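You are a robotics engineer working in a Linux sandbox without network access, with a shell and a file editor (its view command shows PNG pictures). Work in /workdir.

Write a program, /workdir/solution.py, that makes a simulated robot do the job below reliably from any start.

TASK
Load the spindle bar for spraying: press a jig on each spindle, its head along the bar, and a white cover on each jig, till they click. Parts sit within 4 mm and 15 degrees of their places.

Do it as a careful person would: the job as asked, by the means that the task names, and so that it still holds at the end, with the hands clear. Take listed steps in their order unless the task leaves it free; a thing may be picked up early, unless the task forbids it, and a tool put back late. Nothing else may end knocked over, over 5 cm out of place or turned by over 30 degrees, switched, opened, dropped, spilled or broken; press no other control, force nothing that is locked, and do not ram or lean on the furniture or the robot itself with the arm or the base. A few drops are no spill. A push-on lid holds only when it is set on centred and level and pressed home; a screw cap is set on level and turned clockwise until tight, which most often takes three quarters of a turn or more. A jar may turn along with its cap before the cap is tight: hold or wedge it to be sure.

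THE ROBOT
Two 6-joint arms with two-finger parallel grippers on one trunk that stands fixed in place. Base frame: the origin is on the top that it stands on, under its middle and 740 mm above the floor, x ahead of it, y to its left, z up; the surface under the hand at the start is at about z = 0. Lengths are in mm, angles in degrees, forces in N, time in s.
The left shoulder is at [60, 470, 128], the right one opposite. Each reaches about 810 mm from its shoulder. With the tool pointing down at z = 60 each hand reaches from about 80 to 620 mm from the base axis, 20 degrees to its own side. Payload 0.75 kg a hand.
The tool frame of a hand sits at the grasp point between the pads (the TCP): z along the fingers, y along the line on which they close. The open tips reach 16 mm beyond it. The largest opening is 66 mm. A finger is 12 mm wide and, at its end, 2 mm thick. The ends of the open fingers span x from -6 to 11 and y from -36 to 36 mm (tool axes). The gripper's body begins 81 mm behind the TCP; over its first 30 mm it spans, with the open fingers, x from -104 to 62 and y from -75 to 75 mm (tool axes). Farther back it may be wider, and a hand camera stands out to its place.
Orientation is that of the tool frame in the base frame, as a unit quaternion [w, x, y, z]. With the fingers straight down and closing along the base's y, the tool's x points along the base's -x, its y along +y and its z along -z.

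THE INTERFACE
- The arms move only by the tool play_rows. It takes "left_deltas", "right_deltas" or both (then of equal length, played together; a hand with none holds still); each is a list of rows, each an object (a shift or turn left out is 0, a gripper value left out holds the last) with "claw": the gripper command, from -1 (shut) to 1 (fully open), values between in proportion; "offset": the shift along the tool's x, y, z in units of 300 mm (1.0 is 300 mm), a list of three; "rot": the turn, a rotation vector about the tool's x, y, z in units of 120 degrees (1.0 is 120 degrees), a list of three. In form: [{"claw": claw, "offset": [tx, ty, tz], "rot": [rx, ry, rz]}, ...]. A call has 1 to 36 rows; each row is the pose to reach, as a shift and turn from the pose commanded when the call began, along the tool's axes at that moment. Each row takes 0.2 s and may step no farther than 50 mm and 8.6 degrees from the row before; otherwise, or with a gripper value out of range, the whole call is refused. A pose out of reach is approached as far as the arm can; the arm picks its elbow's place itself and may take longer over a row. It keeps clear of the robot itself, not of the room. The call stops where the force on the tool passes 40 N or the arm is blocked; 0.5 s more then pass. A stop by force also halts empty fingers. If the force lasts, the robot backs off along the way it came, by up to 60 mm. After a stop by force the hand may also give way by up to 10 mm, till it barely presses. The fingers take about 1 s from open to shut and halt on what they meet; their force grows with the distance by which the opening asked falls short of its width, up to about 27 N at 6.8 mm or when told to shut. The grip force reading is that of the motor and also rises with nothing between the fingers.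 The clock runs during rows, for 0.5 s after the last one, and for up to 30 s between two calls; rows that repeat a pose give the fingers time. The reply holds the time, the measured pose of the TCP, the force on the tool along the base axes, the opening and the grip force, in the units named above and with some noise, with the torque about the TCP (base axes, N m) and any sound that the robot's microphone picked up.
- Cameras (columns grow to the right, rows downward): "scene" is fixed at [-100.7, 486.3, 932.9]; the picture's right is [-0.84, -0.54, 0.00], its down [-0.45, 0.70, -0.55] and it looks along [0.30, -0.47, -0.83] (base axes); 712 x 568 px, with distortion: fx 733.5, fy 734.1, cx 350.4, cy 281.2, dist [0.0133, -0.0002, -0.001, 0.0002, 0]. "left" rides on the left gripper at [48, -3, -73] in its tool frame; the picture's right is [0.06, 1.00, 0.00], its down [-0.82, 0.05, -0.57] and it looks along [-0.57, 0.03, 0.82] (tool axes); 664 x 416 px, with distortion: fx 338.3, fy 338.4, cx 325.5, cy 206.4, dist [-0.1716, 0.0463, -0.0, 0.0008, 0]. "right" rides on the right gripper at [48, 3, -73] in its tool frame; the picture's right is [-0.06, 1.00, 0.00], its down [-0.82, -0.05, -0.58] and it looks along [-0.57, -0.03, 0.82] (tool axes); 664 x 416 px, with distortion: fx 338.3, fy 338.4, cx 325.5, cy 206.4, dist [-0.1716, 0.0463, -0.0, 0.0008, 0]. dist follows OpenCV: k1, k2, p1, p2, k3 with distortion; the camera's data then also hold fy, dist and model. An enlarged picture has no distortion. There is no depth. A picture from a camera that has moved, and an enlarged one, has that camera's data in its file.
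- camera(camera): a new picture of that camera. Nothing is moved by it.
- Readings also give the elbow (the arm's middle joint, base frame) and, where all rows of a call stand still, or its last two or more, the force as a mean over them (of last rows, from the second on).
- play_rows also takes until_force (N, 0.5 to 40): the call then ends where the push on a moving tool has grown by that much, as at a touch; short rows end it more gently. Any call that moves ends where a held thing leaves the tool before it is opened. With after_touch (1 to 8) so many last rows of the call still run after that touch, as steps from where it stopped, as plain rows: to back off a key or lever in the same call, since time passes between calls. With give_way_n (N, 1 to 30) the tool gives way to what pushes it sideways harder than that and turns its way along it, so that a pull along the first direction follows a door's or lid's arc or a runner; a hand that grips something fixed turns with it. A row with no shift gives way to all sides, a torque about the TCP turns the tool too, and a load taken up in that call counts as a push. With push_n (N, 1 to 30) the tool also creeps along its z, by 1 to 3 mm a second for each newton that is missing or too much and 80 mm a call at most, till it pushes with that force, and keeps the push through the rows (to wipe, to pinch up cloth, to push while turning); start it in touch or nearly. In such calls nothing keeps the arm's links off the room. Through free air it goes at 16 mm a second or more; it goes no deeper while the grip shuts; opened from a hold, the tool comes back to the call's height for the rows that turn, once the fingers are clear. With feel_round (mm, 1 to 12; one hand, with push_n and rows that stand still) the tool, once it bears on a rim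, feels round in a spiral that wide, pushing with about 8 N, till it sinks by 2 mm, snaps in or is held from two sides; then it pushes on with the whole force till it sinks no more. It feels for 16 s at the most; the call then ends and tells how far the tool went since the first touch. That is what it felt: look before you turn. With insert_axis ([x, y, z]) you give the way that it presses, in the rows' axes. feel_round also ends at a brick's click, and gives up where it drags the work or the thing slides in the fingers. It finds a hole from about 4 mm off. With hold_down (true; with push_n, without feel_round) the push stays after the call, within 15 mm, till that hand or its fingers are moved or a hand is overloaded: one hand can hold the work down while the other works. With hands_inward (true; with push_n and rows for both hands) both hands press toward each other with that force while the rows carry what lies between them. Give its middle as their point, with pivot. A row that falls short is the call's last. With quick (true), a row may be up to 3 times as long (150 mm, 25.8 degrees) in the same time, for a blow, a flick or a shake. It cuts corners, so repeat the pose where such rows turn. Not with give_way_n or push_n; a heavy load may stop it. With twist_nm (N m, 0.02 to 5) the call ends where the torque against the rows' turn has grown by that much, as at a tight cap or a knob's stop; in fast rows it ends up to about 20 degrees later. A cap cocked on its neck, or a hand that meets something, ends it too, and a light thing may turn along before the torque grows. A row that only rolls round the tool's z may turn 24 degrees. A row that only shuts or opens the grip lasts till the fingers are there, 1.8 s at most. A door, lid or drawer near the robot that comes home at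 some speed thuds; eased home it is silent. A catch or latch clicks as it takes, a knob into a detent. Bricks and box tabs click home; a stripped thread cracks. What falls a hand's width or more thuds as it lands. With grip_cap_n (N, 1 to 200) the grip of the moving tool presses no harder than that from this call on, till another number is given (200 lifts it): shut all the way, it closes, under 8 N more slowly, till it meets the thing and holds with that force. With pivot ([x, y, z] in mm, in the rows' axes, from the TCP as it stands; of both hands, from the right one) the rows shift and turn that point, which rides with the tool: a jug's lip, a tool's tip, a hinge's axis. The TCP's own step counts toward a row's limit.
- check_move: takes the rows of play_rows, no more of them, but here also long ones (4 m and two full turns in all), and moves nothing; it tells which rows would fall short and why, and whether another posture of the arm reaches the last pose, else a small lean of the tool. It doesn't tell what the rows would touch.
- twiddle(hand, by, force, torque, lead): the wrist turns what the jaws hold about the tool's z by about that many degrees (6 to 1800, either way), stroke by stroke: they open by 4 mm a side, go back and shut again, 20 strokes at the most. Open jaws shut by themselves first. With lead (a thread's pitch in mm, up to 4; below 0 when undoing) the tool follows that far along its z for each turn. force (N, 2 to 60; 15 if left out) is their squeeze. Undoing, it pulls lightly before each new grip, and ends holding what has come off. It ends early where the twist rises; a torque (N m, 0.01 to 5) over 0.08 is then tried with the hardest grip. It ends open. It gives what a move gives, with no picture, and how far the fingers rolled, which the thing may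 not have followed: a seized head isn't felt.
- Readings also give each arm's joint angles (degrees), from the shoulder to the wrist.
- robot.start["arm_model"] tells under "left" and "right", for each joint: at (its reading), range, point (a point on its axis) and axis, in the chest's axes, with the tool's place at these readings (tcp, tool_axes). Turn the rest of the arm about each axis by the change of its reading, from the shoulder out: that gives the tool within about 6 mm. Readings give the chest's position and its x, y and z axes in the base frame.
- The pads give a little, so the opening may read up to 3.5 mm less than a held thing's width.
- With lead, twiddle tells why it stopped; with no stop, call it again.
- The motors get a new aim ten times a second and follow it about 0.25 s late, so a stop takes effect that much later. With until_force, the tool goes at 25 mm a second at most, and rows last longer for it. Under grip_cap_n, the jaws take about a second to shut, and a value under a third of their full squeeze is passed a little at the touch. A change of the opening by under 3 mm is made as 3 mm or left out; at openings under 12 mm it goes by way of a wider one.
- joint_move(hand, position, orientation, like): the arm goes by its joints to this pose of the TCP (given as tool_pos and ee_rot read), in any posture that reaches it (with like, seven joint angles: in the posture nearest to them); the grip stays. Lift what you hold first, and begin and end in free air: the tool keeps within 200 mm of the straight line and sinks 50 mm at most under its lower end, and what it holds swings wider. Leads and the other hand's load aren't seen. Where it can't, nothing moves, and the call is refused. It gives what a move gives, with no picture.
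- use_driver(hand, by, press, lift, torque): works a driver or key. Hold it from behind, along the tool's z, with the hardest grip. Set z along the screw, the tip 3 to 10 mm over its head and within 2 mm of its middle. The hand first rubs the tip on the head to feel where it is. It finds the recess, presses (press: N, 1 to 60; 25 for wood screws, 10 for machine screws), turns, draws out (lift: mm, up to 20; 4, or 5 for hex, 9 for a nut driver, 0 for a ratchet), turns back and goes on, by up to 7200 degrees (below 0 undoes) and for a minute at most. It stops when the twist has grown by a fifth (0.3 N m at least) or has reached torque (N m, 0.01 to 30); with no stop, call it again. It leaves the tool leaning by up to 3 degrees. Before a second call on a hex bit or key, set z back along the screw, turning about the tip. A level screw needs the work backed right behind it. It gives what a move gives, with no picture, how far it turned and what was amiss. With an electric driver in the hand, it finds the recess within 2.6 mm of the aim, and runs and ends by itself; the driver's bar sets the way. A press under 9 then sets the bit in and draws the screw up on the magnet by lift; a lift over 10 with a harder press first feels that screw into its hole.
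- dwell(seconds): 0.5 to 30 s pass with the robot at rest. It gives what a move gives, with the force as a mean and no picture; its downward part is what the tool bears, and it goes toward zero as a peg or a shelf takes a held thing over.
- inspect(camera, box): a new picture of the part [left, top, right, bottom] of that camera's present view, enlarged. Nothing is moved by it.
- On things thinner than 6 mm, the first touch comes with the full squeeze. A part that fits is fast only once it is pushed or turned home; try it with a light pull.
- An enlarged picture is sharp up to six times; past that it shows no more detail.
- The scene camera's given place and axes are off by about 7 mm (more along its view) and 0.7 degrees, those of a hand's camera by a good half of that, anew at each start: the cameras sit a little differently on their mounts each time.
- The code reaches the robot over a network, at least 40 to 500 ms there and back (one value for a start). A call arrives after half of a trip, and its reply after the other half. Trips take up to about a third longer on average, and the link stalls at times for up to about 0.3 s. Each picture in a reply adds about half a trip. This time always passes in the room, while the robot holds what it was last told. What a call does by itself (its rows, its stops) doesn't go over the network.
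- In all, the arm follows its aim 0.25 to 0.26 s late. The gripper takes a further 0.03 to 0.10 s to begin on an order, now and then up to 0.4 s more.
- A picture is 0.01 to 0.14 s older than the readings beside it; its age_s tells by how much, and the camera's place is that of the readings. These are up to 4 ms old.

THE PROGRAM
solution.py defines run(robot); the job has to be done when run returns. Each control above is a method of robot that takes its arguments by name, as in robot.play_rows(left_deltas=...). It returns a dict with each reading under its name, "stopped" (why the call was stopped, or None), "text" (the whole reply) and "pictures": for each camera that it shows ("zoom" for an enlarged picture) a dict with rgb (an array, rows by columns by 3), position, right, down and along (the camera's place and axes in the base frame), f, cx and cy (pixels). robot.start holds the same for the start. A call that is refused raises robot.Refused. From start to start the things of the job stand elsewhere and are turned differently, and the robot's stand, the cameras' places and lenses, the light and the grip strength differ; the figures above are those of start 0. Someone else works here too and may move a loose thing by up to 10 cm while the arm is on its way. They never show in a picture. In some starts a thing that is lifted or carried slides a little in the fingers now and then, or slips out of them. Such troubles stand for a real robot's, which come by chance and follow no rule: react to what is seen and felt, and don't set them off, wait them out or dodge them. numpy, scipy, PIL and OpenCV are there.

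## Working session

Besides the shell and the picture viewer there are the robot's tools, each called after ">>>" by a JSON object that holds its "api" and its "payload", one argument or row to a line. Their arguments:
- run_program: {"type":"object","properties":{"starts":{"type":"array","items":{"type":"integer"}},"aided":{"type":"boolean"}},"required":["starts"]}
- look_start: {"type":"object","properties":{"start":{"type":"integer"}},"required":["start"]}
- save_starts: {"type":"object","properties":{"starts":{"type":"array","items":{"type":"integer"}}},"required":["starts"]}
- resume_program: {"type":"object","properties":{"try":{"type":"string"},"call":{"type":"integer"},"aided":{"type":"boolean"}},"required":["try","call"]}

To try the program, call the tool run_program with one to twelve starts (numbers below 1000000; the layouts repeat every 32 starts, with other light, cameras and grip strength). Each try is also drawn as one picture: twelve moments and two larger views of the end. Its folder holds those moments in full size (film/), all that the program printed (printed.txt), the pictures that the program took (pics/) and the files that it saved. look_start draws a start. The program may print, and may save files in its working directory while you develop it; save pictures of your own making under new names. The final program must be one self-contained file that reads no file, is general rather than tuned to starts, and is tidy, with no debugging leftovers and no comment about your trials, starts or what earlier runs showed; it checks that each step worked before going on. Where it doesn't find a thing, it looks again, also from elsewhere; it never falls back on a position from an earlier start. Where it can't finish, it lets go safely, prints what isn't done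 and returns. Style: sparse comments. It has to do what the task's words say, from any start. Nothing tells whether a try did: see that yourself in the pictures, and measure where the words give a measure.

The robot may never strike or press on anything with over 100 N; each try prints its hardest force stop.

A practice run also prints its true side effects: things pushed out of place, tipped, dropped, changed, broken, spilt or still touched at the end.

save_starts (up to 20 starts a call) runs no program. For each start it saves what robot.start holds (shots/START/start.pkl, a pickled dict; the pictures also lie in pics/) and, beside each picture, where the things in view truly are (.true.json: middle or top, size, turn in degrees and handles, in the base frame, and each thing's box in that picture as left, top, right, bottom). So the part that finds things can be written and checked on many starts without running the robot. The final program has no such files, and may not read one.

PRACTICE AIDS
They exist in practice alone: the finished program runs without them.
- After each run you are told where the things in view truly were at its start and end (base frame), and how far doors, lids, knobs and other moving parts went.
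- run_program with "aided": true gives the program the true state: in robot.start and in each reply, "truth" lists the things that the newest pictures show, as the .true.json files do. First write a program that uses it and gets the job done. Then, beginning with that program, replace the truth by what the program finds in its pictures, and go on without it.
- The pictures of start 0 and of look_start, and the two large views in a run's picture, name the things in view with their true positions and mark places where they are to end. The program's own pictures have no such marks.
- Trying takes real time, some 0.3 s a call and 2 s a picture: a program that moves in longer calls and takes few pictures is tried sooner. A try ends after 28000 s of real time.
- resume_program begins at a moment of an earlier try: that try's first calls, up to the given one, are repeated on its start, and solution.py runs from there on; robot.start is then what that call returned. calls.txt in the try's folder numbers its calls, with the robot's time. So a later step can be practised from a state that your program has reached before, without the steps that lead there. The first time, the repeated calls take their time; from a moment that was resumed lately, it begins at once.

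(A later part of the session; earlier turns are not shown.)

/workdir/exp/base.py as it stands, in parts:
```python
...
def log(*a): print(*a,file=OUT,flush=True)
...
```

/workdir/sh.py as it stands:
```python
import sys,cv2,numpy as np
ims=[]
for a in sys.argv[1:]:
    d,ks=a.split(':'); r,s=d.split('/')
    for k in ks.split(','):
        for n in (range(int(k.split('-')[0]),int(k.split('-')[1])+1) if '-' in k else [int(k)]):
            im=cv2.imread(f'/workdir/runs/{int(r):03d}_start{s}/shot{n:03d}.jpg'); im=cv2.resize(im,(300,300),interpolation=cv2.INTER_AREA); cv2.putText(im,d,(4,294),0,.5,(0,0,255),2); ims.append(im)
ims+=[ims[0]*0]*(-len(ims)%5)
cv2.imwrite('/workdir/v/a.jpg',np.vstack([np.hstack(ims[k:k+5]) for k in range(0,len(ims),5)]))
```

```bash
cd /workdir && for s in 149 151 156; do echo "== $s"; grep -B9 -A5 'TROUBLE.*\(out of reach\|left the tool\)' runs/041_start$s/log.txt | cut -c1-210; done
```

```text
== 149
MOVE left jig [360.  400.   10.5] 1 2.2 tip[ 1  2 25] a[ 0.2  0.9 -0.5] x[-0.1 -0.4 -0.9] 24.0 724.1
 examine 2 [-12.3  -0.7   1.2   0.    7.4   0. ] [-0.3 -1.5  0.8 -2.   0.4  0.2] 0.75
[46][47]MOVE left jig [358.5 405.7  10.9] 1 2.2 tip[ 1  2 25] a[ 0.2  0.9 -0.5] x[-0.1 -0.4 -0.9] 24.0 734.5
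 examine 2 [ 0.1  1.4 -0.5  2.1 -0.3 -0.2] [-0.5 -1.6  0.9 -2.3  0.5 -0.2] 0.77
[48][49] grasp [-0.4 -0.6  0.3  0.4  0.1 -0.2] [-0.8  0.2  1.4] opening 11.2 12 [-0.5 -0.8  1.8  0.2  0.2 -0. ] [2.5 0.8 2.9]
 in hand [ 1.1  1.4  0.1  1.  -0.5 -1.2] 0.72 0.72 11.2
[50] in hand [ 0.3  1.8 -0.5  0.9  0.1 -7. ] 0.85 0.85 10.9
[51] in hand [ 0.   0.2  0.2 -0.  -0.  -1.5] 0.83 0.83 10.5
[52] target [-0.1  0.3 -0. ] 0.87
TROUBLE NoWay out of reach
  leave [0.  0.4 0.9] 0.7
 REPLAN (array([185. , 203.3]), array([ 0., -1.,  0.])) 10.7
 in hand [-0.1 -0.7 -0.1 -0.1 -0.  -1. ] 0.77 0.77 10.5
[53] down [-0.3 -0.8 -0.5 -0.  -0.  -0.2] [-1.9 -1.4  5.1] 5.5 1.0
MOVE right jig [160.  160.   10.5] 1 1.1 tip[ 0  6 23] a[ 0.   0.9 -0.5] x[-0.  -0.5 -0.9] 24.0 554.1
== 151
   !! left ['heard: snap'] None 1138.9
   F 4 [ 1.2 -0.3  4.8] -2.1
   pushed [ 1.2 -0.2 -0.3 -0.2 -0.1  0. ] F [-1.  -0.8 -1.1]
 seat True [-0.2  0.4  0.9  1.   1.4 -0.1] 0.8
[94]MOVE left cover [278.7   4.6  12.1] (array([240.,  40.]), array([-1.,  0.,  0.])) 14.2 tip[16 -7  1] a[ 0.5 -0.9 -0. ] x[ 0.9  0.5 -0. ] 40.8 1143.0
 examine 2 [-0.2  0.5  0.5  0.1  0.   0.1] [-0.1 -0.2 -0.   0.8 -0.  -0.7] 0.85
[95][96] grasp [-0.6  0.5 -0.5 -0.1  0.1  0.1] [ 2.  -8.5 -1.9] opening 27.9 28.8 [-0.3  0.9 -1.  -0.2  0.1  0.2] [ 1.8 -5.3  0.4]
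 in hand [-0.6  0.4  1.8  2.8 -0.1  1.4] 0.74 0.74 27.9
[97] in hand [ 0.4 -1.5  0.1  0.8  0.2  2.4] 0.68 0.68 27.9
[98]TROUBLE NoWay out of reach
 REPLAN (array([240.,  40.]), array([0., 1., 0.])) 32.3
 in hand [ 0.3  0.9 -0.2  0.5  0.1  0.7] 0.77 0.77 27.6
[99] down [ 0.5 -0.8  0.6  0.   0.1  0. ] [-0.4  3.6  4.8] 0.7 -0.1
MOVE left cover [240.   40.1  12.1] (array([240.,  40.]), array([-1.,  0.,  0.])) 12.1 tip[ 4 -7  1] a[ 0.5 -0.9 -0. ] x[ 0.9  0.5 -0. ] 40.8 1199.7
 examine 2 [ 1.   0.3 -3.5  0.1  0.2 -0.2] [-0.3  0.9 -0.1  1.1  0.  -2.8] 0.9
== 156
   F 16 [-4.1  5.6 23.2] -1.7
   pushed [ 1.2 -0.5  1.9 -0.4 -0.3 -0. ] F [-1.1  0.9  1. ]
 seat True [ 0.9 -1.4 -1.4 -0.8  0.1  0.3] 0.9
[18]MOVE left jig [471.7 169.3  28.1] 5 8.3 tip[ 2 -3 31] a[ 0.5 -0.8 -0.3] x[-0.1  0.2 -1. ] 24.0 338.6
 examine 2 [ 0.4 -0.2  0.3 -0.5 -0.4 -0.8] [-0.1  0.3  0.1  0.2  0.3  0.4] 0.8
[19][20] grasp [ 0.5 -1.  -1.  -0.  -0.1  0. ] [ 4.  -2.6 -2.2] opening 11.1 12 [ 0.6 -1.  -2.   0.1  0.1  0.1] [ 3.6 -3.2 -0.6]
  leave [-0.  -0.4  0.9] 33.0
 in hand [-0.1 -0.1  0.1  0.3  0.  -0.9] 0.87 0.87 11.1
[21]   !! left [] stopped in row 5 (left hand): the held thing left the tool; the commanded pose is now the measured one 367.3
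TROUBLE Trouble stopped in row 5 (left hand): the held thing left the tool; the commanded pose is now the measured one
  spindle 0 [ 0.1 -4.  -0.9 -0.5  5.1  1.7] 0.0 [-0.2 -0.1 20.4 -3.9  0.5 -0.4] 0.01
  spindle 1 [ 0.1 -0.3 -0.3  0.   0.2 -0.1] 0.62 [-2.1 -1.3 -6.8 -2.9 -1.  -0.1] 0.36
  spindle 2 [ 0.2 -0.1 -0.2 -0.1  0.   0. ] 0.68 [  0.5   0.3  -5.1 -10.6   0.5  -0.6] 0.45
  spindle 3 [ 0.2 -0.  -0.4 -0.1  0.2 -1. ] 0.67 [  3.2   1.   -4.4 -10.5  -0.3   0.1] 0.48
  spindle 4 [-2.  -3.4 -3.  -1.1 -1.  -2.7] 0.13 [-2.2 -0.   1.8 -7.1 -2.9  1.3] 0.12
```

```bash
cd /workdir && echo "== 130"; grep -B11 -A3 'TROUBLE' runs/041_start130/log.txt | cut -c1-210
```

```text
== 130
 in hand [-0.   0.5  0.   1.6 -0.   0.2] 0.58 0.58 10.5
[6] target [ 0. -0. -0.] 0.0
   above [ 0.5 -0.4 37.2  0.1  0.   0.1] F [ 0.8 -4.5 -1.6]
   in [-0.4  1.4 21.8 -0.  -0.4 -0.1] F [-1.2 -0.5  2.5]
   short 9.2 1.3 [-0.9 -0.  -0.   0.6 -0.2 -0.4] ['clock: 187.1']
   short 10.1 1.4 [-1.  -0.2  0.1  0.4 -0.2 -0.4] ['clock: 188.3']
   down [-7.9  8.9  1.8 -0.2  0.4 -1.3] F [-1.4 -4.8  3.6]
   F 4 [-1.1 -3.9  4.4] -5.5
   F 8 [-1.4 -4.8  3.2] -12.2
   pushed [ -7.   13.9 -10.8   1.   -0.5  -1.5] F [ 0.4 -1.7 -1.6]
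 seat False [ 9.8  3.7 -3.6  3.2 -3.  10.2] 0.4
[7]TROUBLE Lost a jig isn't on as it should be
  spindle 0 [-0.1 -4.3  2.1 -3.8  0.6 -6.1] 0.0 [ 1.4 -3.5 -0.2  9.8  2.8  0.5] 0.0
  spindle 1 [-2.6 -4.3 -3.4 -2.2  1.4 -1.6] 0.02 [ 0.2  1.  -4.9 -4.2  4.4 -1.9] 0.0
  spindle 2 [ 3.5 -0.3 -3.1  1.8 -1.7 -0.8] 0.13 [-1.5  1.7 29.2 -6.   3.   2.7] 0.09
--
   F 20 [ 2.9 -1.  20.3] -1.6
   pushed [ 0.1  0.7 -0.8 -0.1 -0.1 -0.1] F [-0.3 -0.4  1. ]
 seat True [-0.1 -0.7 -0.  -1.7 -0.1 -0.2] 0.88
[29]MOVE left jig [436.8 353.1  50.2] (array([225. , 203.3]), array([0. , 1. , 0.1])) 9.3 tip[ 0 -2 27] a[ 0.  -0.9  0.5] x[ 0.  -0.5 -0.9] 24.0 542.5
 examine 2 [-0.4 -0.6  1.1 -0.8  0.4  1.2] [ 0.1  0.4 -0.3  0.1 -0.1 -0.2] 0.8
[30][31] grasp [-0.7  0.2  0.3  0.  -0.3 -0.1] [-3.5 -0.2  1.3] opening 10.5 12 [-1.6 -0.5  1.3  0.1 -0.2 -0.1] [-3.6  0.3  1.4]
 in hand [-0.1 -0.2 -0.9  0.2  0.   0.1] 0.69 0.69 10.5
[32] in hand [ 0.   0.4 -0.4  0.1 -0.   0.3] 0.81 0.81 10.5
[33] down [-0.4  0.6 -0.4 -0.1 -0.   0.1] [-0.4 -0.4  2.4] 2.9 1.2
MOVE right jig [200.  160.1   9. ] 0 2.0 tip[ 0 -2 25] a[ 0.  -0.8 -0.6] x[ 0.   0.6 -0.8] 24.0 306.2
 examine 2 [-0.4  0.3  1.7 -0.  -0.4 -0.1] [0. 0. 0. 0. 0. 0.] 0.0
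[34][35]TROUBLE Lost a jig isn't where it was
  spindle 0 [-0.9 -3.4 -4.5 -1.   3.6 -0.2] 0.0 [ 3.7 -0.5 -2.9 -5.8  1.6  1.1] 0.0
  spindle 1 [-0.2  0.1 -0.1  0.2  0.6 -0.4] 0.59 [  2.8   1.3  -3.6 -11.1  -0.8   1.5] 0.43
  spindle 2 [ 1.9 -1.9 -4.7 -1.3 -1.6  5.3] 0.05 [  4.2  -0.6  10.7 -20.5   2.8   1. ] 0.09
  spindle 3 [  -0.5   -4.3   -1.3   -3.5   -4.8 -179.3] 0.14 [ 4.  -0.3 27.6 -0.4 -7.1  3.5] 0.16
  spindle 4 [-0.2 -0.2  0.  -0.3  0.2  0.2] 0.57 [-0.8  0.2 -5.5  5.6 -1.6 -3. ] 0.27
  spindle 5 [ 0.1  0.3 -0.4  0.3  0.1  0.7] 0.6 [-1.6 -0.5 -6.4 -9.3 -2.6  0.4] 0.37
SURVEY 26 j50.60 j40.57 j10.59 j[365, 30, 9]0.61 j[177, 220, 9]0.61 j[427, 66, 19]0.54 c[209, -230, 12]0.82 c[277, 9, 12]0.79 c[155, 55, 12]0.78 c[169, -90, 12]0.77 c[325, -197, 19]0.60 c[283, -199, 19]0.56
MOVE left jig [176.6 220.2   9. ] (array([ 95. , 203.3]), array([0. , 1. , 0.1])) 8.3 tip[ 0 -3 25] a[ 0.  -1.  -0.3] x[ 0.   0.3 -1. ] 24.0 681.2
 examine 2 [ 0.8 -1.1  0.6  0.2 -0.3  0.1] [ 0.1 -0.9 -0.2 -0.6  0.1 -0.1] 0.79
[36][37] grasp [ 0.1 -0.4  0.1 -0.   0.3  0. ] [-0.2 -0.8  2.5] opening 10.5 12 [ 0.6 -0.9  0.8  0.1  0.3  0. ] [ 0.1 -0.7  2.4]
   !! left [] stopped in row 7 (left hand): the held thing left the tool; the commanded pose is now the measured one 779.0
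TROUBLE Trouble stopped in row 7 (left hand): the held thing left the tool; the commanded pose is now the measured one
  spindle 0 [ 1.6 -3.2  1.2 -0.5 -0.2  0.2] 0.0 [ 4.6 -4.3 -6.2 19.7 -3.7  3.7] 0.0
  spindle 1 [ 0.1  0.2  0.3  0.1 -0.   0.1] 0.61 [ -1.2  -0.   -5.1 -10.5  -2.2   1.2] 0.43
  spindle 2 [ 2.7 -1.7 -2.7 -3.2  0.2  0.6] 0.19 [ 0.7 -2.4 11.7 16.8  1.7 -0.3] 0.21
--
   in [-0.8  0.5 17.6  0.1  0.1 -0.3] F [0.  0.5 2.1]
   down [-0.3  0.4  1.7  0.1 -0.1  0. ] F [ 1.8 -0.3  1.6]
   !! left ['heard: snap'] None 1538.3
   F 4 [ 2.6 -1.9  4.4] -2.1
   pushed [ 0.   1.3 -0.5  0.2 -0.1 -0. ] F [-1.2  0.  -5.4]
 seat True [ 2.6 -1.1 12.8  0.3 -0.2  0. ] 0.84
[95]MOVE left cover [169.3 -90.2  12.1] (array([200.,  40.]), array([1., 0., 0.])) 9.4 tip[-4  8  1] a[-0.5  0.9 -0. ] x[-0.9 -0.5  0. ] 40.8 1542.7
 examine 2 [-1.   2.4  0.7 -0.1 -0.   0.1] [ 0.5 -0.7  0.1 -0.6 -0.1 -1.7] 0.93
[96][97] grasp [-0.3 -1.1  0.6  0.1 -0.  -0.2] [-1.2  5.7  0.6] opening 28.2 28.8 [ 0.7 -1.   0.9  0.1 -0.  -0.1] [-1.   5.8  0.6]
 in hand [-0.5  0.2 -0.6 -0.3  0.2  0.8] 0.89 0.89 28.2
[98]   !! left [] stopped in row 5 (left hand): the held thing left the tool; the commanded pose is now the measured one 1593.0
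TROUBLE Trouble stopped in row 5 (left hand): the held thing left the tool; the commanded pose is now the measured one
  spindle 0 [ 0.3  0.6  6.1 -1.3 -0.5  1.9] 0.38 [ 0.7  0.3  0.1  1.2  0.2 -0.2] 0.67
  spindle 1 [-0.7 -0.1  3.5 -1.5  2.3 -1. ] 0.37 [ 0.1  0.1 -0.9  0.2 -0.1  0. ] 0.62
  spindle 2 [ 0.6 -0.3  2.7 -1.8 -1.5  1. ] 0.39 [ 0.6  0.3 -0.8  0.8  0.8 -1. ] 0.59
```

```bash
cd /workdir && head -24 runs/041_start130/log.txt | cut -c1-260; python sh.py 041/130:3-8
```

```text
  spindle 0 [ 1.6 -4.1 -0.6 -4.1  0.4 -5.5] 0.0 [ 2.7  1.8  1.6  0.7  6.4 -7.3] 0.0
  spindle 1 [-1.2 -3.2 -2.5  0.3  2.8 -3.1] 0.0 [ 2.6  2.3  0.   1.9 -4.1  2.6] 0.0
  spindle 2 [   3.6    0.2    0.7    1.8    2.9 -179.2] 0.09 [ 2.3 -2.5 12.2  1.8 -0.2  3.1] 0.03
  spindle 3 [-2.1  2.5  2.6  2.  -0.5  2.4] 0.14 [ 3.7 -0.7  0.1  3.9 -4.1  4.4] 0.05
  spindle 4 [   5.     2.1    0.3    6.9    3.  -175.4] 0.02 [  2.4   2.2   1.8 -10.5 -11.8  -1.5] 0.0
  spindle 5 [-1.5 -4.2 -2.4 -3.2 -1.4  1.5] 0.02 [ 2.8 -0.8 25.1  9.4 -2.3  0.5] 0.1
SURVEY 26 j[368, 31, 9]0.67 j[369, 120, 15]0.63 j[429, 199, 30]0.63 j[138, 287, 9]0.60 j[182, 17, 9]0.58 j[437, 353, 50]0.55 c[277, 9, 12]0.82 c[209, -230, 12]0.80 c[169, -90, 12]0.78 c[155, 55, 12]0.77 c[325, -197, 19]0.61 c[283, -199, 20]0.59
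MOVE left jig [137.9 286.5   9. ] 5 3.4 tip[ 0 -2 25] a[ 0.  -0.8 -0.6] x[ 0.   0.6 -0.8] 24.0 60.0
 examine 2 [ 0.  -1.7 -0.1 -0.3  0.1 -0. ] [ 0.1 -0.4  0.1 -0.7  0.2  1.2] 0.76
[0][1] grasp [-0.5 -0.1 -0.5  0.2 -0.1 -0.2] [ 1.  -0.1  1.8] opening 10.5 12 [ 0.  -0.4  0.6  0.1 -0.1 -0. ] [-0.5 -0.4  3.9]
 in hand [-0.   0.9  0.3  1.4 -0.  -0.3] 0.7 0.7 10.5
[2] in hand [-0.2  5.3 -2.6  3.6  1.1 -0.5] 0.56 0.56 10.8
[3] REPLAN 3 0.3
 in hand [-0.   1.9  0.4  1.1 -0.1  0. ] 0.6 0.6 10.8
[4] in hand [-0.   0.3  0.   0.4  0.1  0.2] 0.59 0.59 10.8
[5] target [ 0. -0. -0.] 0.0
   above [-0.5 -0.6 37.   0.1  0.3 -0.1] F [-1.9  4.8  1.1]
   in [-3.3  3.2 21.3 -0.1  0.1 -0.7] F [-3.7  2.1  5. ]
 in hand [-0.   0.5  0.   1.6 -0.   0.2] 0.58 0.58 10.5
[6] target [ 0. -0. -0.] 0.0
   above [ 0.5 -0.4 37.2  0.1  0.   0.1] F [ 0.8 -4.5 -1.6]
   in [-0.4  1.4 21.8 -0.  -0.4 -0.1] F [-1.2 -0.5  2.5]
   short 9.2 1.3 [-0.9 -0.  -0.   0.6 -0.2 -0.4] ['clock: 187.1']
   short 10.1 1.4 [-1.  -0.2  0.1  0.4 -0.2 -0.4] ['clock: 188.3']
```

```bash
cd /workdir && cat src/f_arm.py
```

```text
# ---------------------------------------------------------------- arms

MIRROR = np.array([-1, 1, 1, -1, 1, -1])
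PARK = np.array([0.0, -22, 92, 0, 100, 0])
# Postures of the left arm from which its camera sees the table from many sides.
SURVEY = np.array([[-12, -22, 112, -8, 90, 56], [-6, -4, 90, -2, 100, 80], [2, 10, 68, -14, 114, 144], [-8, -22, 112, -26, 60, 146],
                   [-70, -2, 104, 56, 34, 120], [-48, 20, 66, -4, 50, 112], [-22, 0, 94, -50, 96, 0], [-74, 34, 42, 40, 90, -96],
                   [-72, -22, 106, -20, 72, -66], [-72, -23, 123, 2, 72, -58], [-70, -23, 120, 0, 66, -116],
                   [-28, -6, 106, -64, 60, -76]], float)
# The joints have friction and are soft: the command must lead them, turning backward and forward, and more under a load.
LEADS = np.array([[-0.12, -0.15, 0, -0.2, -0.18, -0.2], [0.08, -0.2, 0, 0.2, 0.25, 0.15]])
LIFT_LEADS = np.array([[0, 0, 0], [1.75, 2.25, 1], [-3.3, 2.3, 1], [0, 0, 0], [0, 0, 0], [0, 0, 0]])     # per metre of reach
GIVE = np.array([0.2, 0.2, 0.2, 0.7, 0.7, 0.7])     # per N m
WIDE, NARROW = 12.0, 7.0        # by how much the fingers open beyond a part
STANDOFF, LIFT = 45.0, 50.0
WAYS_UP = np.vstack([UP] + [spin(2, range(0, 360, 45)) @ spin(1, tilt) @ UP for tilt in (25, 50, 75)])


class Arm:
    """One arm. Joint angles are as the robot reads them; tool poses are the corrected ones."""

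    def __init__(self, robot, side, scene):
        self.robot, self.side, self.scene = robot, side, scene
        self.held = None        # (part, its pose in the hand)
        self.model = Model(side, robot.start)
        self.heard = set()
        self.take(robot.start)
        self.command, self.anchored = self.q, False
        self.leads = LEADS.copy()

    def take(self, reply):
        w, *xyz = reply[self.side + "_ee_rot"]
        self.q = inverse(self.side, pose(Rotation.from_quat([*xyz, w]).as_matrix(), reply[self.side + "_tool_pos"]))
        self.opening = float(reply[self.side + "_opening"])
        self.force = np.array(reply[self.side + "_force"])
        self.reply = reply
        heard = [line for line in reply.get("text", "").splitlines() if line.startswith("heard")]
        self.heard |= {sound for line in heard for sound in ("snap", "click", "pop", "thud") if sound in line}
        if heard or reply.get('stopped'): log('   !!', self.side, heard, reply.get('stopped'), reply['clock'])  #dev

    @property
    def tool(self):
        return self.model.tool(self.q)

    @property
    def clicked(self):
        return bool(self.heard & {"snap", "click"})

    @property
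    def load(self):
        return self.held and (self.held[0].shape, self.held[1])

    @property
    def bears(self):
        """Whether the hand pushes on something harder than the joints' friction can make it seem."""
        return self.force[2] > 12 or norm(self.force) > 19

    def cloud(self, robot=KEEP_OUT):
        return self.scene.cloud(*(self.held or ())[:1], robot=robot)

    def lead(self, q, way):
        """By how much the command must lead joints that turn this way (-1 to 1)."""
        tool, elbow, wrist = forward(self.side, q)
        reach = (np.array([elbow, wrist, tool[:3, 3]]) - SHOULDER[self.side]) @ spin(2, q[0])[:, 0] / 1000
        return (1 - way) / 2 * (self.leads[0] - LIFT_LEADS @ reach) + (1 + way) / 2 * self.leads[1]

    def anchor(self):
        """Makes the commanded pose a known one again."""
        command = self.q + self.lead(self.q, 0)
        T = forward(self.side, command)[0]
        *xyz, w = Rotation.from_matrix(T[:3, :3]).as_quat().tolist()
        with contextlib.suppress(self.robot.Refused):
            self.take(self.robot.joint_move(hand=self.side, position=T[:3, 3].tolist(), orientation=[w, *xyz]))
            self.command, self.anchored = command, True

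    def play(self, path, opening=None, **options):
        """Plays joint angles as rows. Returns why it stopped, or None."""
        path = list(path)
        while path:
            back = inv(forward(self.side, self.command)[0])
            rows = []
            for q in path[:36]:
                step = back @ forward(self.side, q)[0]
                turn = rotvec(step[:3, :3])
                if rows and (norm(turn) > 115 or norm(step[:3, 3]) > 290):
                    break
                rows.append({"offset": (step[:3, 3] / 300).tolist(), "rot": (turn / 120).tolist()})
                if opening is not None:
                    rows[-1]["claw"] = float(np.clip(opening / 33 - 1, -1, 1))
            try:
                self.take(self.robot.play_rows(**{self.side + "_deltas": rows}, **options))
            except self.robot.Refused as refusal:
                return str(refusal)
            self.command, path = path[len(rows) - 1], path[len(rows):]
            stopped = self.reply["stopped"] or ("hand out of reach" in self.reply["text"] and "the hand can't get there")
            if stopped:
                self.command, self.anchored = self.q, False
                return stopped
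        return None

    def steps(self, corners, shift_step=40, turn_step=7.5):
        """Rows along straight joint paths from the commanded angles through the corners."""
        path = [self.command]
        for q in corners:
            fine = np.linspace(path[-1], q, 21)
            poses = forward(self.side, fine)[0]
            moved, turned = gap(poses[1:], poses[:-1])
            count = 20 * max(moved.max() / shift_step, turned.max() / turn_step, np.abs(fine[1] - fine[0]).max() / (1.5 * turn_step))
            path += list(np.linspace(path[-1], q, int(count) + 2)[1:])
        return path[1:]

    def shortfall(self, q):
        """Tells if the arm has come to rest far from these joint angles; its command is then unknown."""
        moved, turned = gap(self.tool, self.model.tool(q))
        if moved > 8 or turned > 2.5: log('   short', round(moved, 1), round(turned, 1), (self.q - q).round(1), extra(self))  #dev
        if moved > 45 or turned > 9:
            self.anchored = False
            return "the arm fell short"
        return None

    def go(self, *corners, opening=None):
        if not self.anchored:
            self.anchor()
        way = corners[-1] - ([self.q] + list(corners))[-2]
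        last = corners[-1] + self.lead(corners[-1], np.clip(way, -1, 1))
        stopped = self.play(self.steps([*corners[:-1], last]) + [last], opening) or self.shortfall(corners[-1])
        if stopped:
            raise Trouble(stopped)

    def look(self):
        return View(self.robot.camera(camera=self.side)["pictures"][self.side], self.model, self.opening)

    def is_free(self, corners, cloud, opening, margin):
        """Whether the straight joint paths through the corners keep clear; near the ends it may be tighter."""
        counts = [int(np.abs(b - a) @ [0.7, 0.7, 0.6, 0.3, 0.3, 0.2] + 2) for a, b in zip(corners, corners[1:])]
        q = np.vstack([np.linspace(a, b, n) for a, b, n in zip(corners, corners[1:], counts)])
        poses = self.model.tool(q)
        held = self.load
        heights = table_clearance(poses, opening)
        if held:
            heights = np.minimum(heights, apply(poses @ held[1], held[0].points[::5])[..., 2].min(1))

        def spare(k):
            return min(heights[k], clearance(poses[k], opening, cloud, held))

        moved = np.r_[0, np.cumsum(np.abs(np.diff(q, axis=0)).max(1))]
        needed = np.minimum(margin, np.minimum(spare(0) + moved, max(spare(-1), -1) + moved[-1] - moved) - 1)
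        return room(q[1:]).min() > min(0, room(q[0])) and all(spare(k) >= needed[k] for k in np.argsort(heights))

    def route(self, start, goal, cloud, opening, margin):
        """Corners of a free joint path, or None."""
        def lifted(q, by):
            back = np.clip(q[1] - PARK[1], 0, by)
            return q - [0, back, 1.25 * by - back, 0, 0, 0]

        options = [[]] + [[lifted(start, a)] * (a > 0) + [lifted(goal, b)] * (b > 0)
                          for a, b in sorted(itertools.product((0, 8, 18, 32), repeat=2), key=sum)[1:]]
        random = np.random.default_rng(0)
        for k in range(90):
            swing = [random.uniform(-0.3, 0) * (k % 3 == 1), 0, 0, 0, 0, 0]
            ends = [lifted(q + q * swing, random.uniform(0, 30)) + random.normal(0, [4, 0, 6, 8, 8, 8]) for q in (start, goal)]
            options.append([ends[0], (start + goal) / 2 * [0.7, 0, 0, 1, 0, 1] + PARK, ends[1]] if k % 3 == 2 else ends)
        return next((via + [goal] for via in options if self.is_free([start, *via, goal], cloud, opening, margin)), None)

    def travel(self, goal, opening=None, needed=True):
        """Goes through free air to these joint angles; it passes close to things only if the move is needed."""
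        widest = max(self.opening, opening or 0)
        for margin, robot in [(12, KEEP_OUT)] + [(5, KEEP_OUT), (3, BODY)] * needed:
            cloud = self.cloud(robot)
            cloud = cloud[thin_out(cloud, 5)]
            if room(goal) > 0 and clearance(self.model.tool(goal), widest, cloud) > (-2 if needed else 5):
                corners = self.route(self.q, goal, cloud, widest, margin)
                if corners:
                    if margin < 12: log('  margin', margin)  #dev
                    return self.go(*corners, opening=opening)
        raise NoWay("no free way")

    def park(self):
        if np.abs(self.q - PARK).max() > 5:
            self.travel(PARK)

    def glide(self, T, step=8.0, learn=True, **options):
        """Takes the tool straight to T. Returns why it stopped, or None."""
        moved, turned = gap(self.tool, T)
        count = max(2, int(max(moved / step, turned / 4)) + 1)
        path = self.model.solve(blend(self.tool, T, np.arange(1, count + 1) / count))
        if room(path).min() < -4:
            raise NoWay("out of reach")
        if not self.anchored:
            self.anchor()
        rows, reached, way = [self.command], self.q, np.zeros(6)
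        for q in path:
            turning = np.abs(q - reached) > 0.08
            way = np.where(turning, np.sign(q - reached), way)
            rows.append(np.where(turning, q + self.lead(q, way), rows[-1]))
            reached = np.where(turning, q, reached)
        stopped = self.play(self.steps(rows[1:]), **options) or self.shortfall(path[-1])
        if learn and not stopped and not self.bears and np.abs(path[-1] - self.q).max() < 2.5:
            self.leads += 0.4 * np.clip(path[-1] - self.q, -1, 1) * [way < 0, way > 0] - 0.05 * (self.leads - LEADS)
            self.leads = np.clip(self.leads, LEADS - 1.2, LEADS + 1.2)
        return stopped

    def reach(self, T, **options):
        stopped = self.glide(T, **options)
        if stopped:
            raise Trouble(stopped)

    def settle(self, T, tolerance=1.0, tries=5, point=FINGER_TIP):
        """Corrects the command until this point of the tool rests where T has it."""
        for _ in range(tries):
            if self.bears or norm(apply(self.tool, point) - apply(T, point)) < tolerance:
                break
            self.reach(T)

    def leave(self):
        """Takes the hand up, or back if it is empty, by the way on which it catches least on anything."""
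        T, cloud = self.tool, self.cloud()
        cloud = cloud[norm(cloud - apply(T, [0, 0, -60]), axis=1) < 220]
        before = distances(T, self.opening, cloud, self.load)
        cloud, before = cloud[before < LIFT + 5], np.minimum(before[before < LIFT + 5], 5)
        ways = np.vstack([WAYS_UP, -T[:3, 2]])
        goals = pose(p=LIFT * ways) @ T

        def catching(k):
            return sum((before - distances(step, self.opening, cloud, self.load)).max(initial=0) ** 2
                       for step in blend(T, goals[k], np.arange(1, 11) / 10))

        costs = np.where(room(self.model.solve(goals)) > -2, 8 * (1 - ways @ ways[0 if self.held else -1]), np.inf)
        index, cost = cheapest(costs, catching, len(ways))
        if index is None or (cost > 400 and not self.held):
            raise NoWay("no way out")
        if cost > 0.3: log('  leave', ways[index].round(2), round(cost, 1))  #dev
        self.reach(goals[index], learn=False)

    def back_out(self):
        """Goes from among things into free air; empty fingers open first."""
        if not self.held and self.opening < 60:
            self.grip(self.opening + WIDE)
        if apply(self.tool, FINGER_TIP)[2] < 190:
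            self.leave()

    def grip(self, opening):
        self.play([self.command] * 2, opening)

    def lead_for(self, force, point):
        """By how much the command must lead the joints to exert this force at a point."""
        local = apply(inv(self.tool), point)
        levers = (apply(self.model.tool(self.q + 0.01 * np.eye(6)), local) - point) / np.radians(0.01) / 1000
        return GIVE * (levers @ force)
```

View /workdir/v/a.jpg

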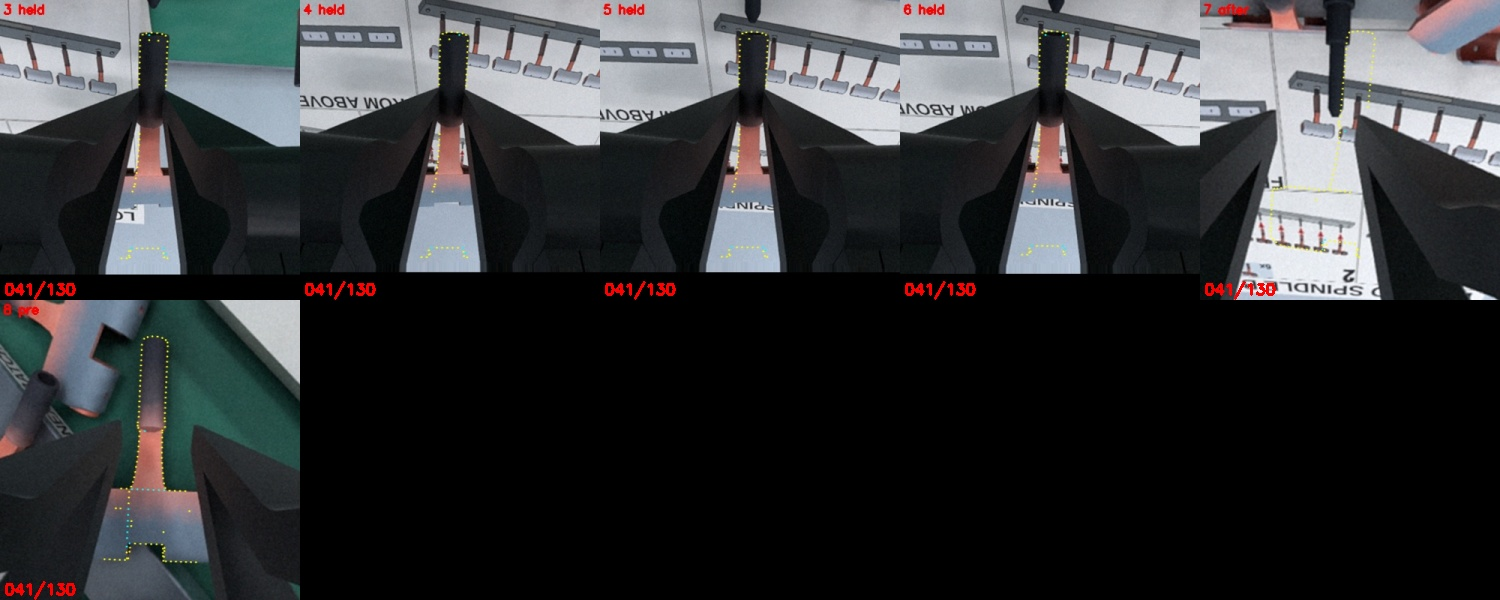

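```bash
cd /workdir && cat > dev/mountstat.py <<'EOF'
import glob,re,numpy as np
rows=[]
for f in sorted(glob.glob('/workdir/runs/0[2-4]*/log.txt')):
    if int(f.split('/')[3][:3])<28: continue
    kind=None;cur={}
    for l in open(f):
        l=re.sub(r'^(\[\d+\])+','',l)
        if l.startswith('MOVE'): kind=l.split()[2]
        m=re.match(r'\s+(above|in|down|pushed) \[([^\]]*)\] F \[([^\]]*)\]',l)
        if m: cur[m[1]]=np.array(m[2].split(),float)
        m=re.match(r' target \[[^\]]*\] (\S+)',l)
        if m: cur['t']=float(m[1])
        m=re.match(r' seat (\w+) \[([^\]]*)\] (\S+)',l)
        if m and 'pushed' in cur:
            rows.append((f.split('/')[3],kind,m[1]=='True',cur)); cur={}
for kind in('jig','cover'):
    ok=[r for r in rows if r[1]==kind and r[2]]
    for tag in('in','down','pushed'):
        a=np.array([r[3][tag] for r in ok]); h=np.hypot(a[:,0],a[:,1])
        print(kind,tag,len(ok),'lat',np.percentile(h,[50,95,99,100]).round(1),'z',np.percentile(a[:,2],[0,1,50,99,100]).round(1))
    if kind=='jig': print('target scores',np.histogram([r[3].get('t',-1) for r in ok],[-2,-.5,.01,.5,.7,1])[0])
    for r in rows:
        if r[1]==kind and not r[2]: print('  FAIL',r[0],r[3].get('t'),r[3]['in'][:3],r[3]['down'][:3],r[3]['pushed'][:3])
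EOF
python dev/mountstat.py; cat src/c_view.py | sed -n 1,150p
```

```text
jig in 180 lat [0.7 1.6 2.  2.8] z [14.5 17.4 20.9 23.2 23.6]
jig down 180 lat [0.8 1.9 2.4 2.8] z [-0.8 -0.5  1.4  3.7  5.2]
jig pushed 180 lat [1.  1.9 2.1 2.6] z [-5.8 -4.  -0.3  1.7  2.1]
target scores [  0 109   4   6  61]
  FAIL 033_start99 0.74 [-0.5 -2.9 21.7] [ 0.9 -1.9 15.4] [ 1.  -1.3 13.7]
  FAIL 041_start130 0.0 [-0.4  1.4 21.8] [-7.9  8.9  1.8] [ -7.   13.9 -10.8]
  FAIL 041_start156 0.84 [-0.5 -2.7 21.7] [ 0.9 -2.1 18.8] [ 1.3 -1.3 17.1]
cover in 180 lat [0.9 2.5 3.1 3.4] z [10.6 12.6 16.9 19.8 20.8]
cover down 180 lat [0.8 1.8 2.3 2.5] z [-1.4 -1.   0.8  3.5  4.3]
cover pushed 180 lat [1.  2.1 2.6 2.8] z [-2.8 -2.5 -0.5  1.3  1.4]
  FAIL 032_start118 None [ 0.1 -1.1 16.5] [ 1.9 -0.3 -0.1] [ 2.9 -0.3 -3.2]
  FAIL 034_start104 None [-1.  -2.3 17.8] [-2.  -1.4  0.5] [-2.3 -1.5 -1.8]
  FAIL 035_start107 None [ 0.8  0.6 19.4] [-1.8  1.2  0.6] [-2.2  1.1 -2.9]
  FAIL 035_start98 None [-0.5  1.8 18.3] [-2.4  1.8  0.9] [-3.   1.1 -2.1]
  FAIL 035_start98 None [-1.7  2.3 17.1] [-2.3  1.4 -0. ] [-2.8  1.  -1.8]
  FAIL 041_start149 None [-0.3 -0.  16.8] [-0.7  0.5  1.2] [ 0.   0.6 -1.2]

# ---------------------------------------------------------------- pictures and calibration

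CANVAS = (800, 480)


def camera_pose(picture):
    axes = np.c_[picture["right"], picture["down"], picture["along"]]
    return pose(Rotation.from_matrix(axes).as_matrix(), picture["position"])


class Model:
    """How an arm and its camera truly stand, against what their readings say."""

    # Spread of the errors: six joints, camera turn, camera shift, base tilt, base shift, lens.
    SPREAD = np.array([0.6] * 3 + [3.0] * 3 + [0.3] * 3 + [3.0] * 3 + [0.2] * 2 + [2.0] * 3 + [0.4, 0.7, 0.7])

    def __init__(self, side, start):
        self.side = side
        picture = start["pictures"][side]
        signs = [-1, 1, 1, -1, 1, -1] if side == "left" else 1
        q = np.array(start["arm_model"][side]["at"])[[0, 1, 3, 4, 5, 6]] * signs
        self.given_mount = inv(forward(side, q)[0]) @ camera_pose(picture)
        self.given_f = picture["f"]
        K = np.array([[picture["f"], 0, picture["cx"]], [0, picture.get("fy", picture["f"]), picture["cy"]], [0, 0, 1]])
        straight = np.array([[picture["f"], 0, CANVAS[0] / 2], [0, picture["f"], CANVAS[1] / 2], [0, 0, 1]])
        self.maps = cv2.initUndistortRectifyMap(K, np.array(picture.get("dist", np.zeros(5))), None, straight, CANVAS, cv2.CV_32FC1)
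        height, width = picture["rgb"].shape[:2]
        self.frame = (self.maps[0] > 2) & (self.maps[0] < width - 3) & (self.maps[1] > 2) & (self.maps[1] < height - 3)
        self.level = np.eye(4)
        self.set_errors(np.zeros(len(self.SPREAD)))

    def set_errors(self, e):
        self.errors, self.offsets = e, e[:6]
        self.mount = pose(rot(e[6:9]), e[9:12]) @ self.given_mount
        foot = SHOULDER[self.side] * [1, 1, 0]
        self.base = self.level @ pose(rot([e[12], e[13], 0]), foot + e[14:17]) @ shift(-foot)
        self.f = self.given_f * (1 + e[17] / 100)
        self.centre = np.array(CANVAS) / 2 + e[18:20]

    def tool(self, q):
        return self.base @ forward(self.side, q + self.offsets)[0]

    def solve(self, T):
        return inverse(self.side, inv(self.base) @ T) - self.offsets


class View:
    """An undistorted picture of a hand camera."""

    def __init__(self, picture, model, opening):
        self.model, self.opening = model, opening
        self.q = inverse(model.side, camera_pose(picture) @ inv(model.given_mount))
        self.rgb = cv2.remap(picture["rgb"], *model.maps, cv2.INTER_CUBIC, borderMode=cv2.BORDER_REPLICATE)
        self.locate()

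    def locate(self):
        self.tool = self.model.tool(self.q)
        self.pose = self.tool @ self.model.mount
        self.eye, self.from_base = self.pose[:3, 3], inv(self.pose)
        free = self.model.frame.astype(np.uint8)
        for sign in (-1, 1):
            sections = finger_corners(self.opening, sign, 0.7)[2:]
            for pair in zip(sections, sections[1:]):
                outline = self.project(apply(self.tool, np.vstack(pair)))
                cv2.fillConvexPoly(free, cv2.convexHull(np.int32(np.rint(outline))), 0)
        self.free = cv2.erode(free, np.ones((3, 3), np.uint8))

    def project(self, points):
        local = apply(self.from_base, points)
        return self.model.centre + self.model.f * local[..., :2] / np.maximum(local[..., 2:], 5)

    def hide(self, points):
        """Leaves out the part of the picture that these points span."""
        cv2.fillConvexPoly(self.free, cv2.convexHull(np.int32(np.rint(self.project(points)))), 0)
        self.free = cv2.erode(self.free, np.ones((5, 5), np.uint8))

    def shows(self, pixels):
        return sample(self.free, pixels, cv2.INTER_NEAREST) > 0


def sample(image, pixels, mode=cv2.INTER_LINEAR):
    """Image values at pixel positions (..., 2); zero outside."""
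    flat = np.reshape(pixels, (-1, 2)).astype(np.float32)
    padded = np.zeros((len(flat) // 256 + 1, 256, 2), np.float32)
    padded.reshape(-1, 2)[:len(flat)] = flat
    values = cv2.remap(image, padded, None, mode)
    return values.reshape(-1, *image.shape[2:])[:len(flat)].reshape(np.shape(pixels)[:-1] + image.shape[2:])


def features(view):
    gray = cv2.cvtColor(view.rgb, cv2.COLOR_RGB2GRAY)
    mask = view.free & (cv2.blur(view.rgb.max(2), (5, 5)) > 50)
    keys, desc = cv2.SIFT_create(900, contrastThreshold=0.02).detectAndCompute(gray, mask)
    if len(keys) < 12:
        return np.zeros((0, 2)), None
    return np.array([k.pt for k in keys]) - 0.25, np.sqrt(desc / desc.sum(1, keepdims=True))


def match_views(views):
    """Rows of: view, other view, pixel, other pixel."""
    rows = [np.zeros((0, 6))]
    found = [(k, *features(view)) for k, view in enumerate(views)]
    for (i, at_i, desc_i), (j, at_j, desc_j) in itertools.combinations([f for f in found if len(f[1])], 2):
        likeness = desc_i @ desc_j.T
        best = likeness.argmax(1)
        second, first = np.partition(likeness, -2, axis=1)[:, -2:].T
        keep = (1 - first < 0.55 * (1 - second)) & (likeness.argmax(0)[best] == np.arange(len(best)))
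        if keep.sum() < 12:
            continue
        a, b = at_i[keep], at_j[best[keep]]
        rays = [(at - v.model.centre) / v.model.f for at, v in ((a, views[i]), (b, views[j]))]
        inliers = cv2.findEssentialMat(*rays, np.eye(3), cv2.USAC_DEFAULT, 0.999, 0.004)[1]
        if inliers is not None and inliers.sum() >= 12:
            keep = np.flatnonzero(inliers)
            keep = keep[::1 + len(keep) // 80]
            rows.append(np.c_[np.full(len(keep), i), np.full(len(keep), j), a[keep], b[keep]])
    return np.vstack(rows)


def calibrate(models, views):
    """Fits the arms' errors so that rays to the same features meet. Returns how many do."""
    matches = match_views(views)
    i, j = matches[:, :2].astype(int).T
    q = np.array([v.q for v in views])
    spread = np.tile(Model.SPREAD, len(models))

    def misses(x):
        cameras, lenses = np.zeros((len(views), 4, 4)), np.zeros((len(views), 3))
        for model, errors in zip(models, np.split(x, len(models))):
            model.set_errors(errors.copy())
            own = np.array([v.model is model for v in views])
            cameras[own], lenses[own] = model.tool(q[own]) @ model.mount, (*model.centre, model.f)
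        a, b = (np.einsum("nij,nj->ni", cameras[k, :3, :3], unit(np.c_[at - lenses[k, :2], lenses[k, 2]]))
                for k, at in ((i, matches[:, 2:4]), (j, matches[:, 4:6])))
        baseline = unit(cameras[j, :3, 3] - cameras[i, :3, 3])
        across_a, across_b = np.cross(baseline, a), np.cross(baseline, b)
        return lenses[i, 2] * np.sum(across_a * b, 1) / np.sqrt(np.sum(across_a ** 2 + across_b ** 2, 1) + 1e-9)

    x = np.concatenate([model.errors for model in models])
    for tolerance in (30, 20, 12, 7, 4, 2, 1, 0.7, 0.5, 0.5, 0.5):
        r = misses(x)
        J = np.stack([misses(x + 1e-3 * step) - r for step in np.eye(len(x))], 1) / 1e-3
        weight = (1 + (r / tolerance) ** 2) ** -1.5 / (2 * tolerance) ** 2
        x = x - np.linalg.solve(J.T @ (J * weight[:, None]) + np.diag(spread ** -2), J.T @ (weight * r) + x / spread ** 2)
    agreeing = int(np.sum(np.abs(misses(x)) < 0.7))
    for view in views:
        view.locate()
    return agreeing
```

```bash
cd /workdir && sed -n 1,110p src/d_fit.py
```

```text
# ---------------------------------------------------------------- finding things

GREEN, ORANGE, GREY, DARK, WHITE, PALE = range(6)


def ramp(value, zero, one):
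    return np.clip((value - zero) / (one - zero), 0, 1)


def redness(rgb):
    return (rgb[..., 0] - rgb[..., 1]) / (rgb[..., 0] + rgb[..., 1] + 16)


def colour_classes(view):
    """How much each pixel belongs to each colour; the table's green is the reference."""
    rgb = cv2.GaussianBlur(view.rgb.astype(np.float32), (0, 0), 0.7)
    chroma, green, blue = redness(rgb), rgb[..., 1], rgb[..., 2]
    table = (chroma < -0.24) & (green > blue) & (view.free > 0)
    level, tint = (float(np.median(a[table])) for a in (green, chroma)) if table.sum() > 3000 else (120, -0.31)
    light = rgb.mean(2) / level
    greens, oranges = ramp(chroma, -0.11, -0.2), ramp(chroma, 0.03, 0.13)
    neutral = 1 - greens - oranges
    darks, whites = neutral * ramp(light, 0.8, 0.55), neutral * ramp(light, 1.2, 1.5)
    pale = ramp(chroma, tint + 0.02, tint + 0.08) * ramp(chroma, -0.06, -0.13) * ramp(light, 0.7, 0.85)
    return np.dstack([greens, oranges, neutral - darks - whites, darks, whites, pale])


class Volume:
    """For each cell of a box, the mean colour classes that the views see through it."""

    def __init__(self, views, low, high, cell=3.0):
        self.low, self.cell = np.array(low, float), cell
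        nx, ny, nz = self.size = np.ceil((np.array(high) - self.low) / cell).astype(int) + 1
        total = np.zeros((2, nz, nx, ny, 4), np.float32)
        for view in views:
            free = view.free.astype(np.float32)[..., None]
            layers = np.split(np.dstack([colour_classes(view) * free, free, free]), 2, axis=2)
            K = np.array([[view.model.f, 0, view.model.centre[0]], [0, view.model.f, view.model.centre[1]], [0, 0, 1]])
            P = K @ (view.from_base @ shift(self.low))[:3] * [cell, cell, cell, 1]
            depth = P[2, 0] * np.arange(nx)[:, None] + P[2, 1] * np.arange(ny) + P[2, 3]
            for k in range(nz):
                H = np.c_[P[:, 1], P[:, 0], P[:, 3] + k * P[:, 2]]
                ahead = depth + k * P[2, 2]
                weight = ((ahead > 40) / (ahead ** 2 + 250 ** 2) * 250 ** 2).astype(np.float32)[..., None]
                for half, layer in zip(total, layers):
                    half[k] += weight * cv2.warpPerspective(layer, H, (ny, nx), flags=cv2.INTER_LINEAR | cv2.WARP_INVERSE_MAP)
        self.seen = np.moveaxis(total[1, ..., 3], 0, 2).copy()
        self.colours = [np.moveaxis(total[k // 4, ..., k % 4], 0, 2) / (self.seen + 0.1) for k in range(6)]

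    def centres(self, index):
        return self.low + self.cell * index

    def erase(self, colour, near):
        """Takes a colour out of the cells for which near(points) holds."""
        index = np.argwhere(self.colours[colour] > 0.15)
        self.colours[colour][tuple(index[near(self.centres(index))].T)] = 0

    def search(self, template, seeds, rotations, count):
        """The best distinct poses of a template, a list of (points, weights by colour)."""
        pad = int(max(norm(points, axis=1).max() for points, _ in template) / self.cell) + 2
        reach = np.array([pad, pad, pad if len(rotations) > len(YAWS) else 16])
        low, high = seeds.min(0) - reach, seeds.max(0) + reach + 1
        crop = tuple(slice(max(a, 0), b) for a, b in zip(low, high))
        margins = np.c_[np.maximum(-low, 0), np.maximum(high - self.size, 0)]
        strides = np.array([(high - low)[1] * (high - low)[2], (high - low)[2], 1])
        origins = ((seeds - low) @ strides).astype(np.int32)
        score = np.zeros((len(rotations), len(seeds)), np.float32)
        for points, weights in template:
            field = np.pad(sum(w * self.colours[colour][crop] for colour, w in weights.items()), margins, "edge").ravel()
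            offsets = (np.rint(points @ rotations.swapaxes(1, 2) / self.cell) @ strides).astype(np.int32)
            for row, offset in zip(score, offsets):
                row += field[offset[:, None] + origins].mean(0)
        sample_size = min(4000, score.size - 1)
        rotation, seed = np.nonzero(score >= np.partition(score.ravel(), -sample_size)[-sample_size])
        order = np.argsort(-score[rotation, seed])
        poses, found = pose(rotations[rotation[order]], self.centres(seeds[seed[order]])), []
        while len(poses) and len(found) < count:
            found.append(poses[0])
            moved, turned = gap(poses, poses[0])
            poses = poses[moved / 14 + turned / 40 > 1]
        return found


def outline(shape, T, view, limit=220):
    """Points of a shape's outline that a view shows, with the outward directions there."""
    ray = shape.edge_at - apply(inv(T), view.eye)
    normal = np.cross(ray, shape.edge_along)
    a, b = (np.einsum("ij,ij->i", normal, side) for side in (shape.side_a, shape.side_b))
    pick = np.flatnonzero(a * b > 0)
    pick = pick[view.shows(view.project(apply(T, shape.edge_at[pick])))]
    length = np.cumsum(norm(normal[pick], axis=1) / norm(ray[pick], axis=1))
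    if len(pick):
        pick = pick[np.unique(length // max(2.0, length[-1] / limit), return_index=True)[1]]
    at, ray, normal = shape.edge_at[pick], unit(ray[pick]), -np.sign(a[pick, None]) * unit(normal[pick])
    outer = np.ones(len(at), bool)
    if shape.field is not None:
        keep = ~shape.hides(at + 1.5 * normal, -ray)
        at, ray, normal = at[keep], ray[keep], normal[keep]
        outer = ~shape.hides(at + 1.5 * normal, ray)
    return apply(T, at), normal @ T[:3, :3].T, np.cross(ray, normal) @ T[:3, :3].T, outer


def edge_profiles(shape, T, view, reach):
    """Colour profiles across a shape's outline in a view."""
    at, normal, along, outer = outline(shape, T, view)
    pixels = view.project(at)
    tangent = unit(view.project(at + along) - pixels)
    across = tangent[:, ::-1] * [1, -1]
```

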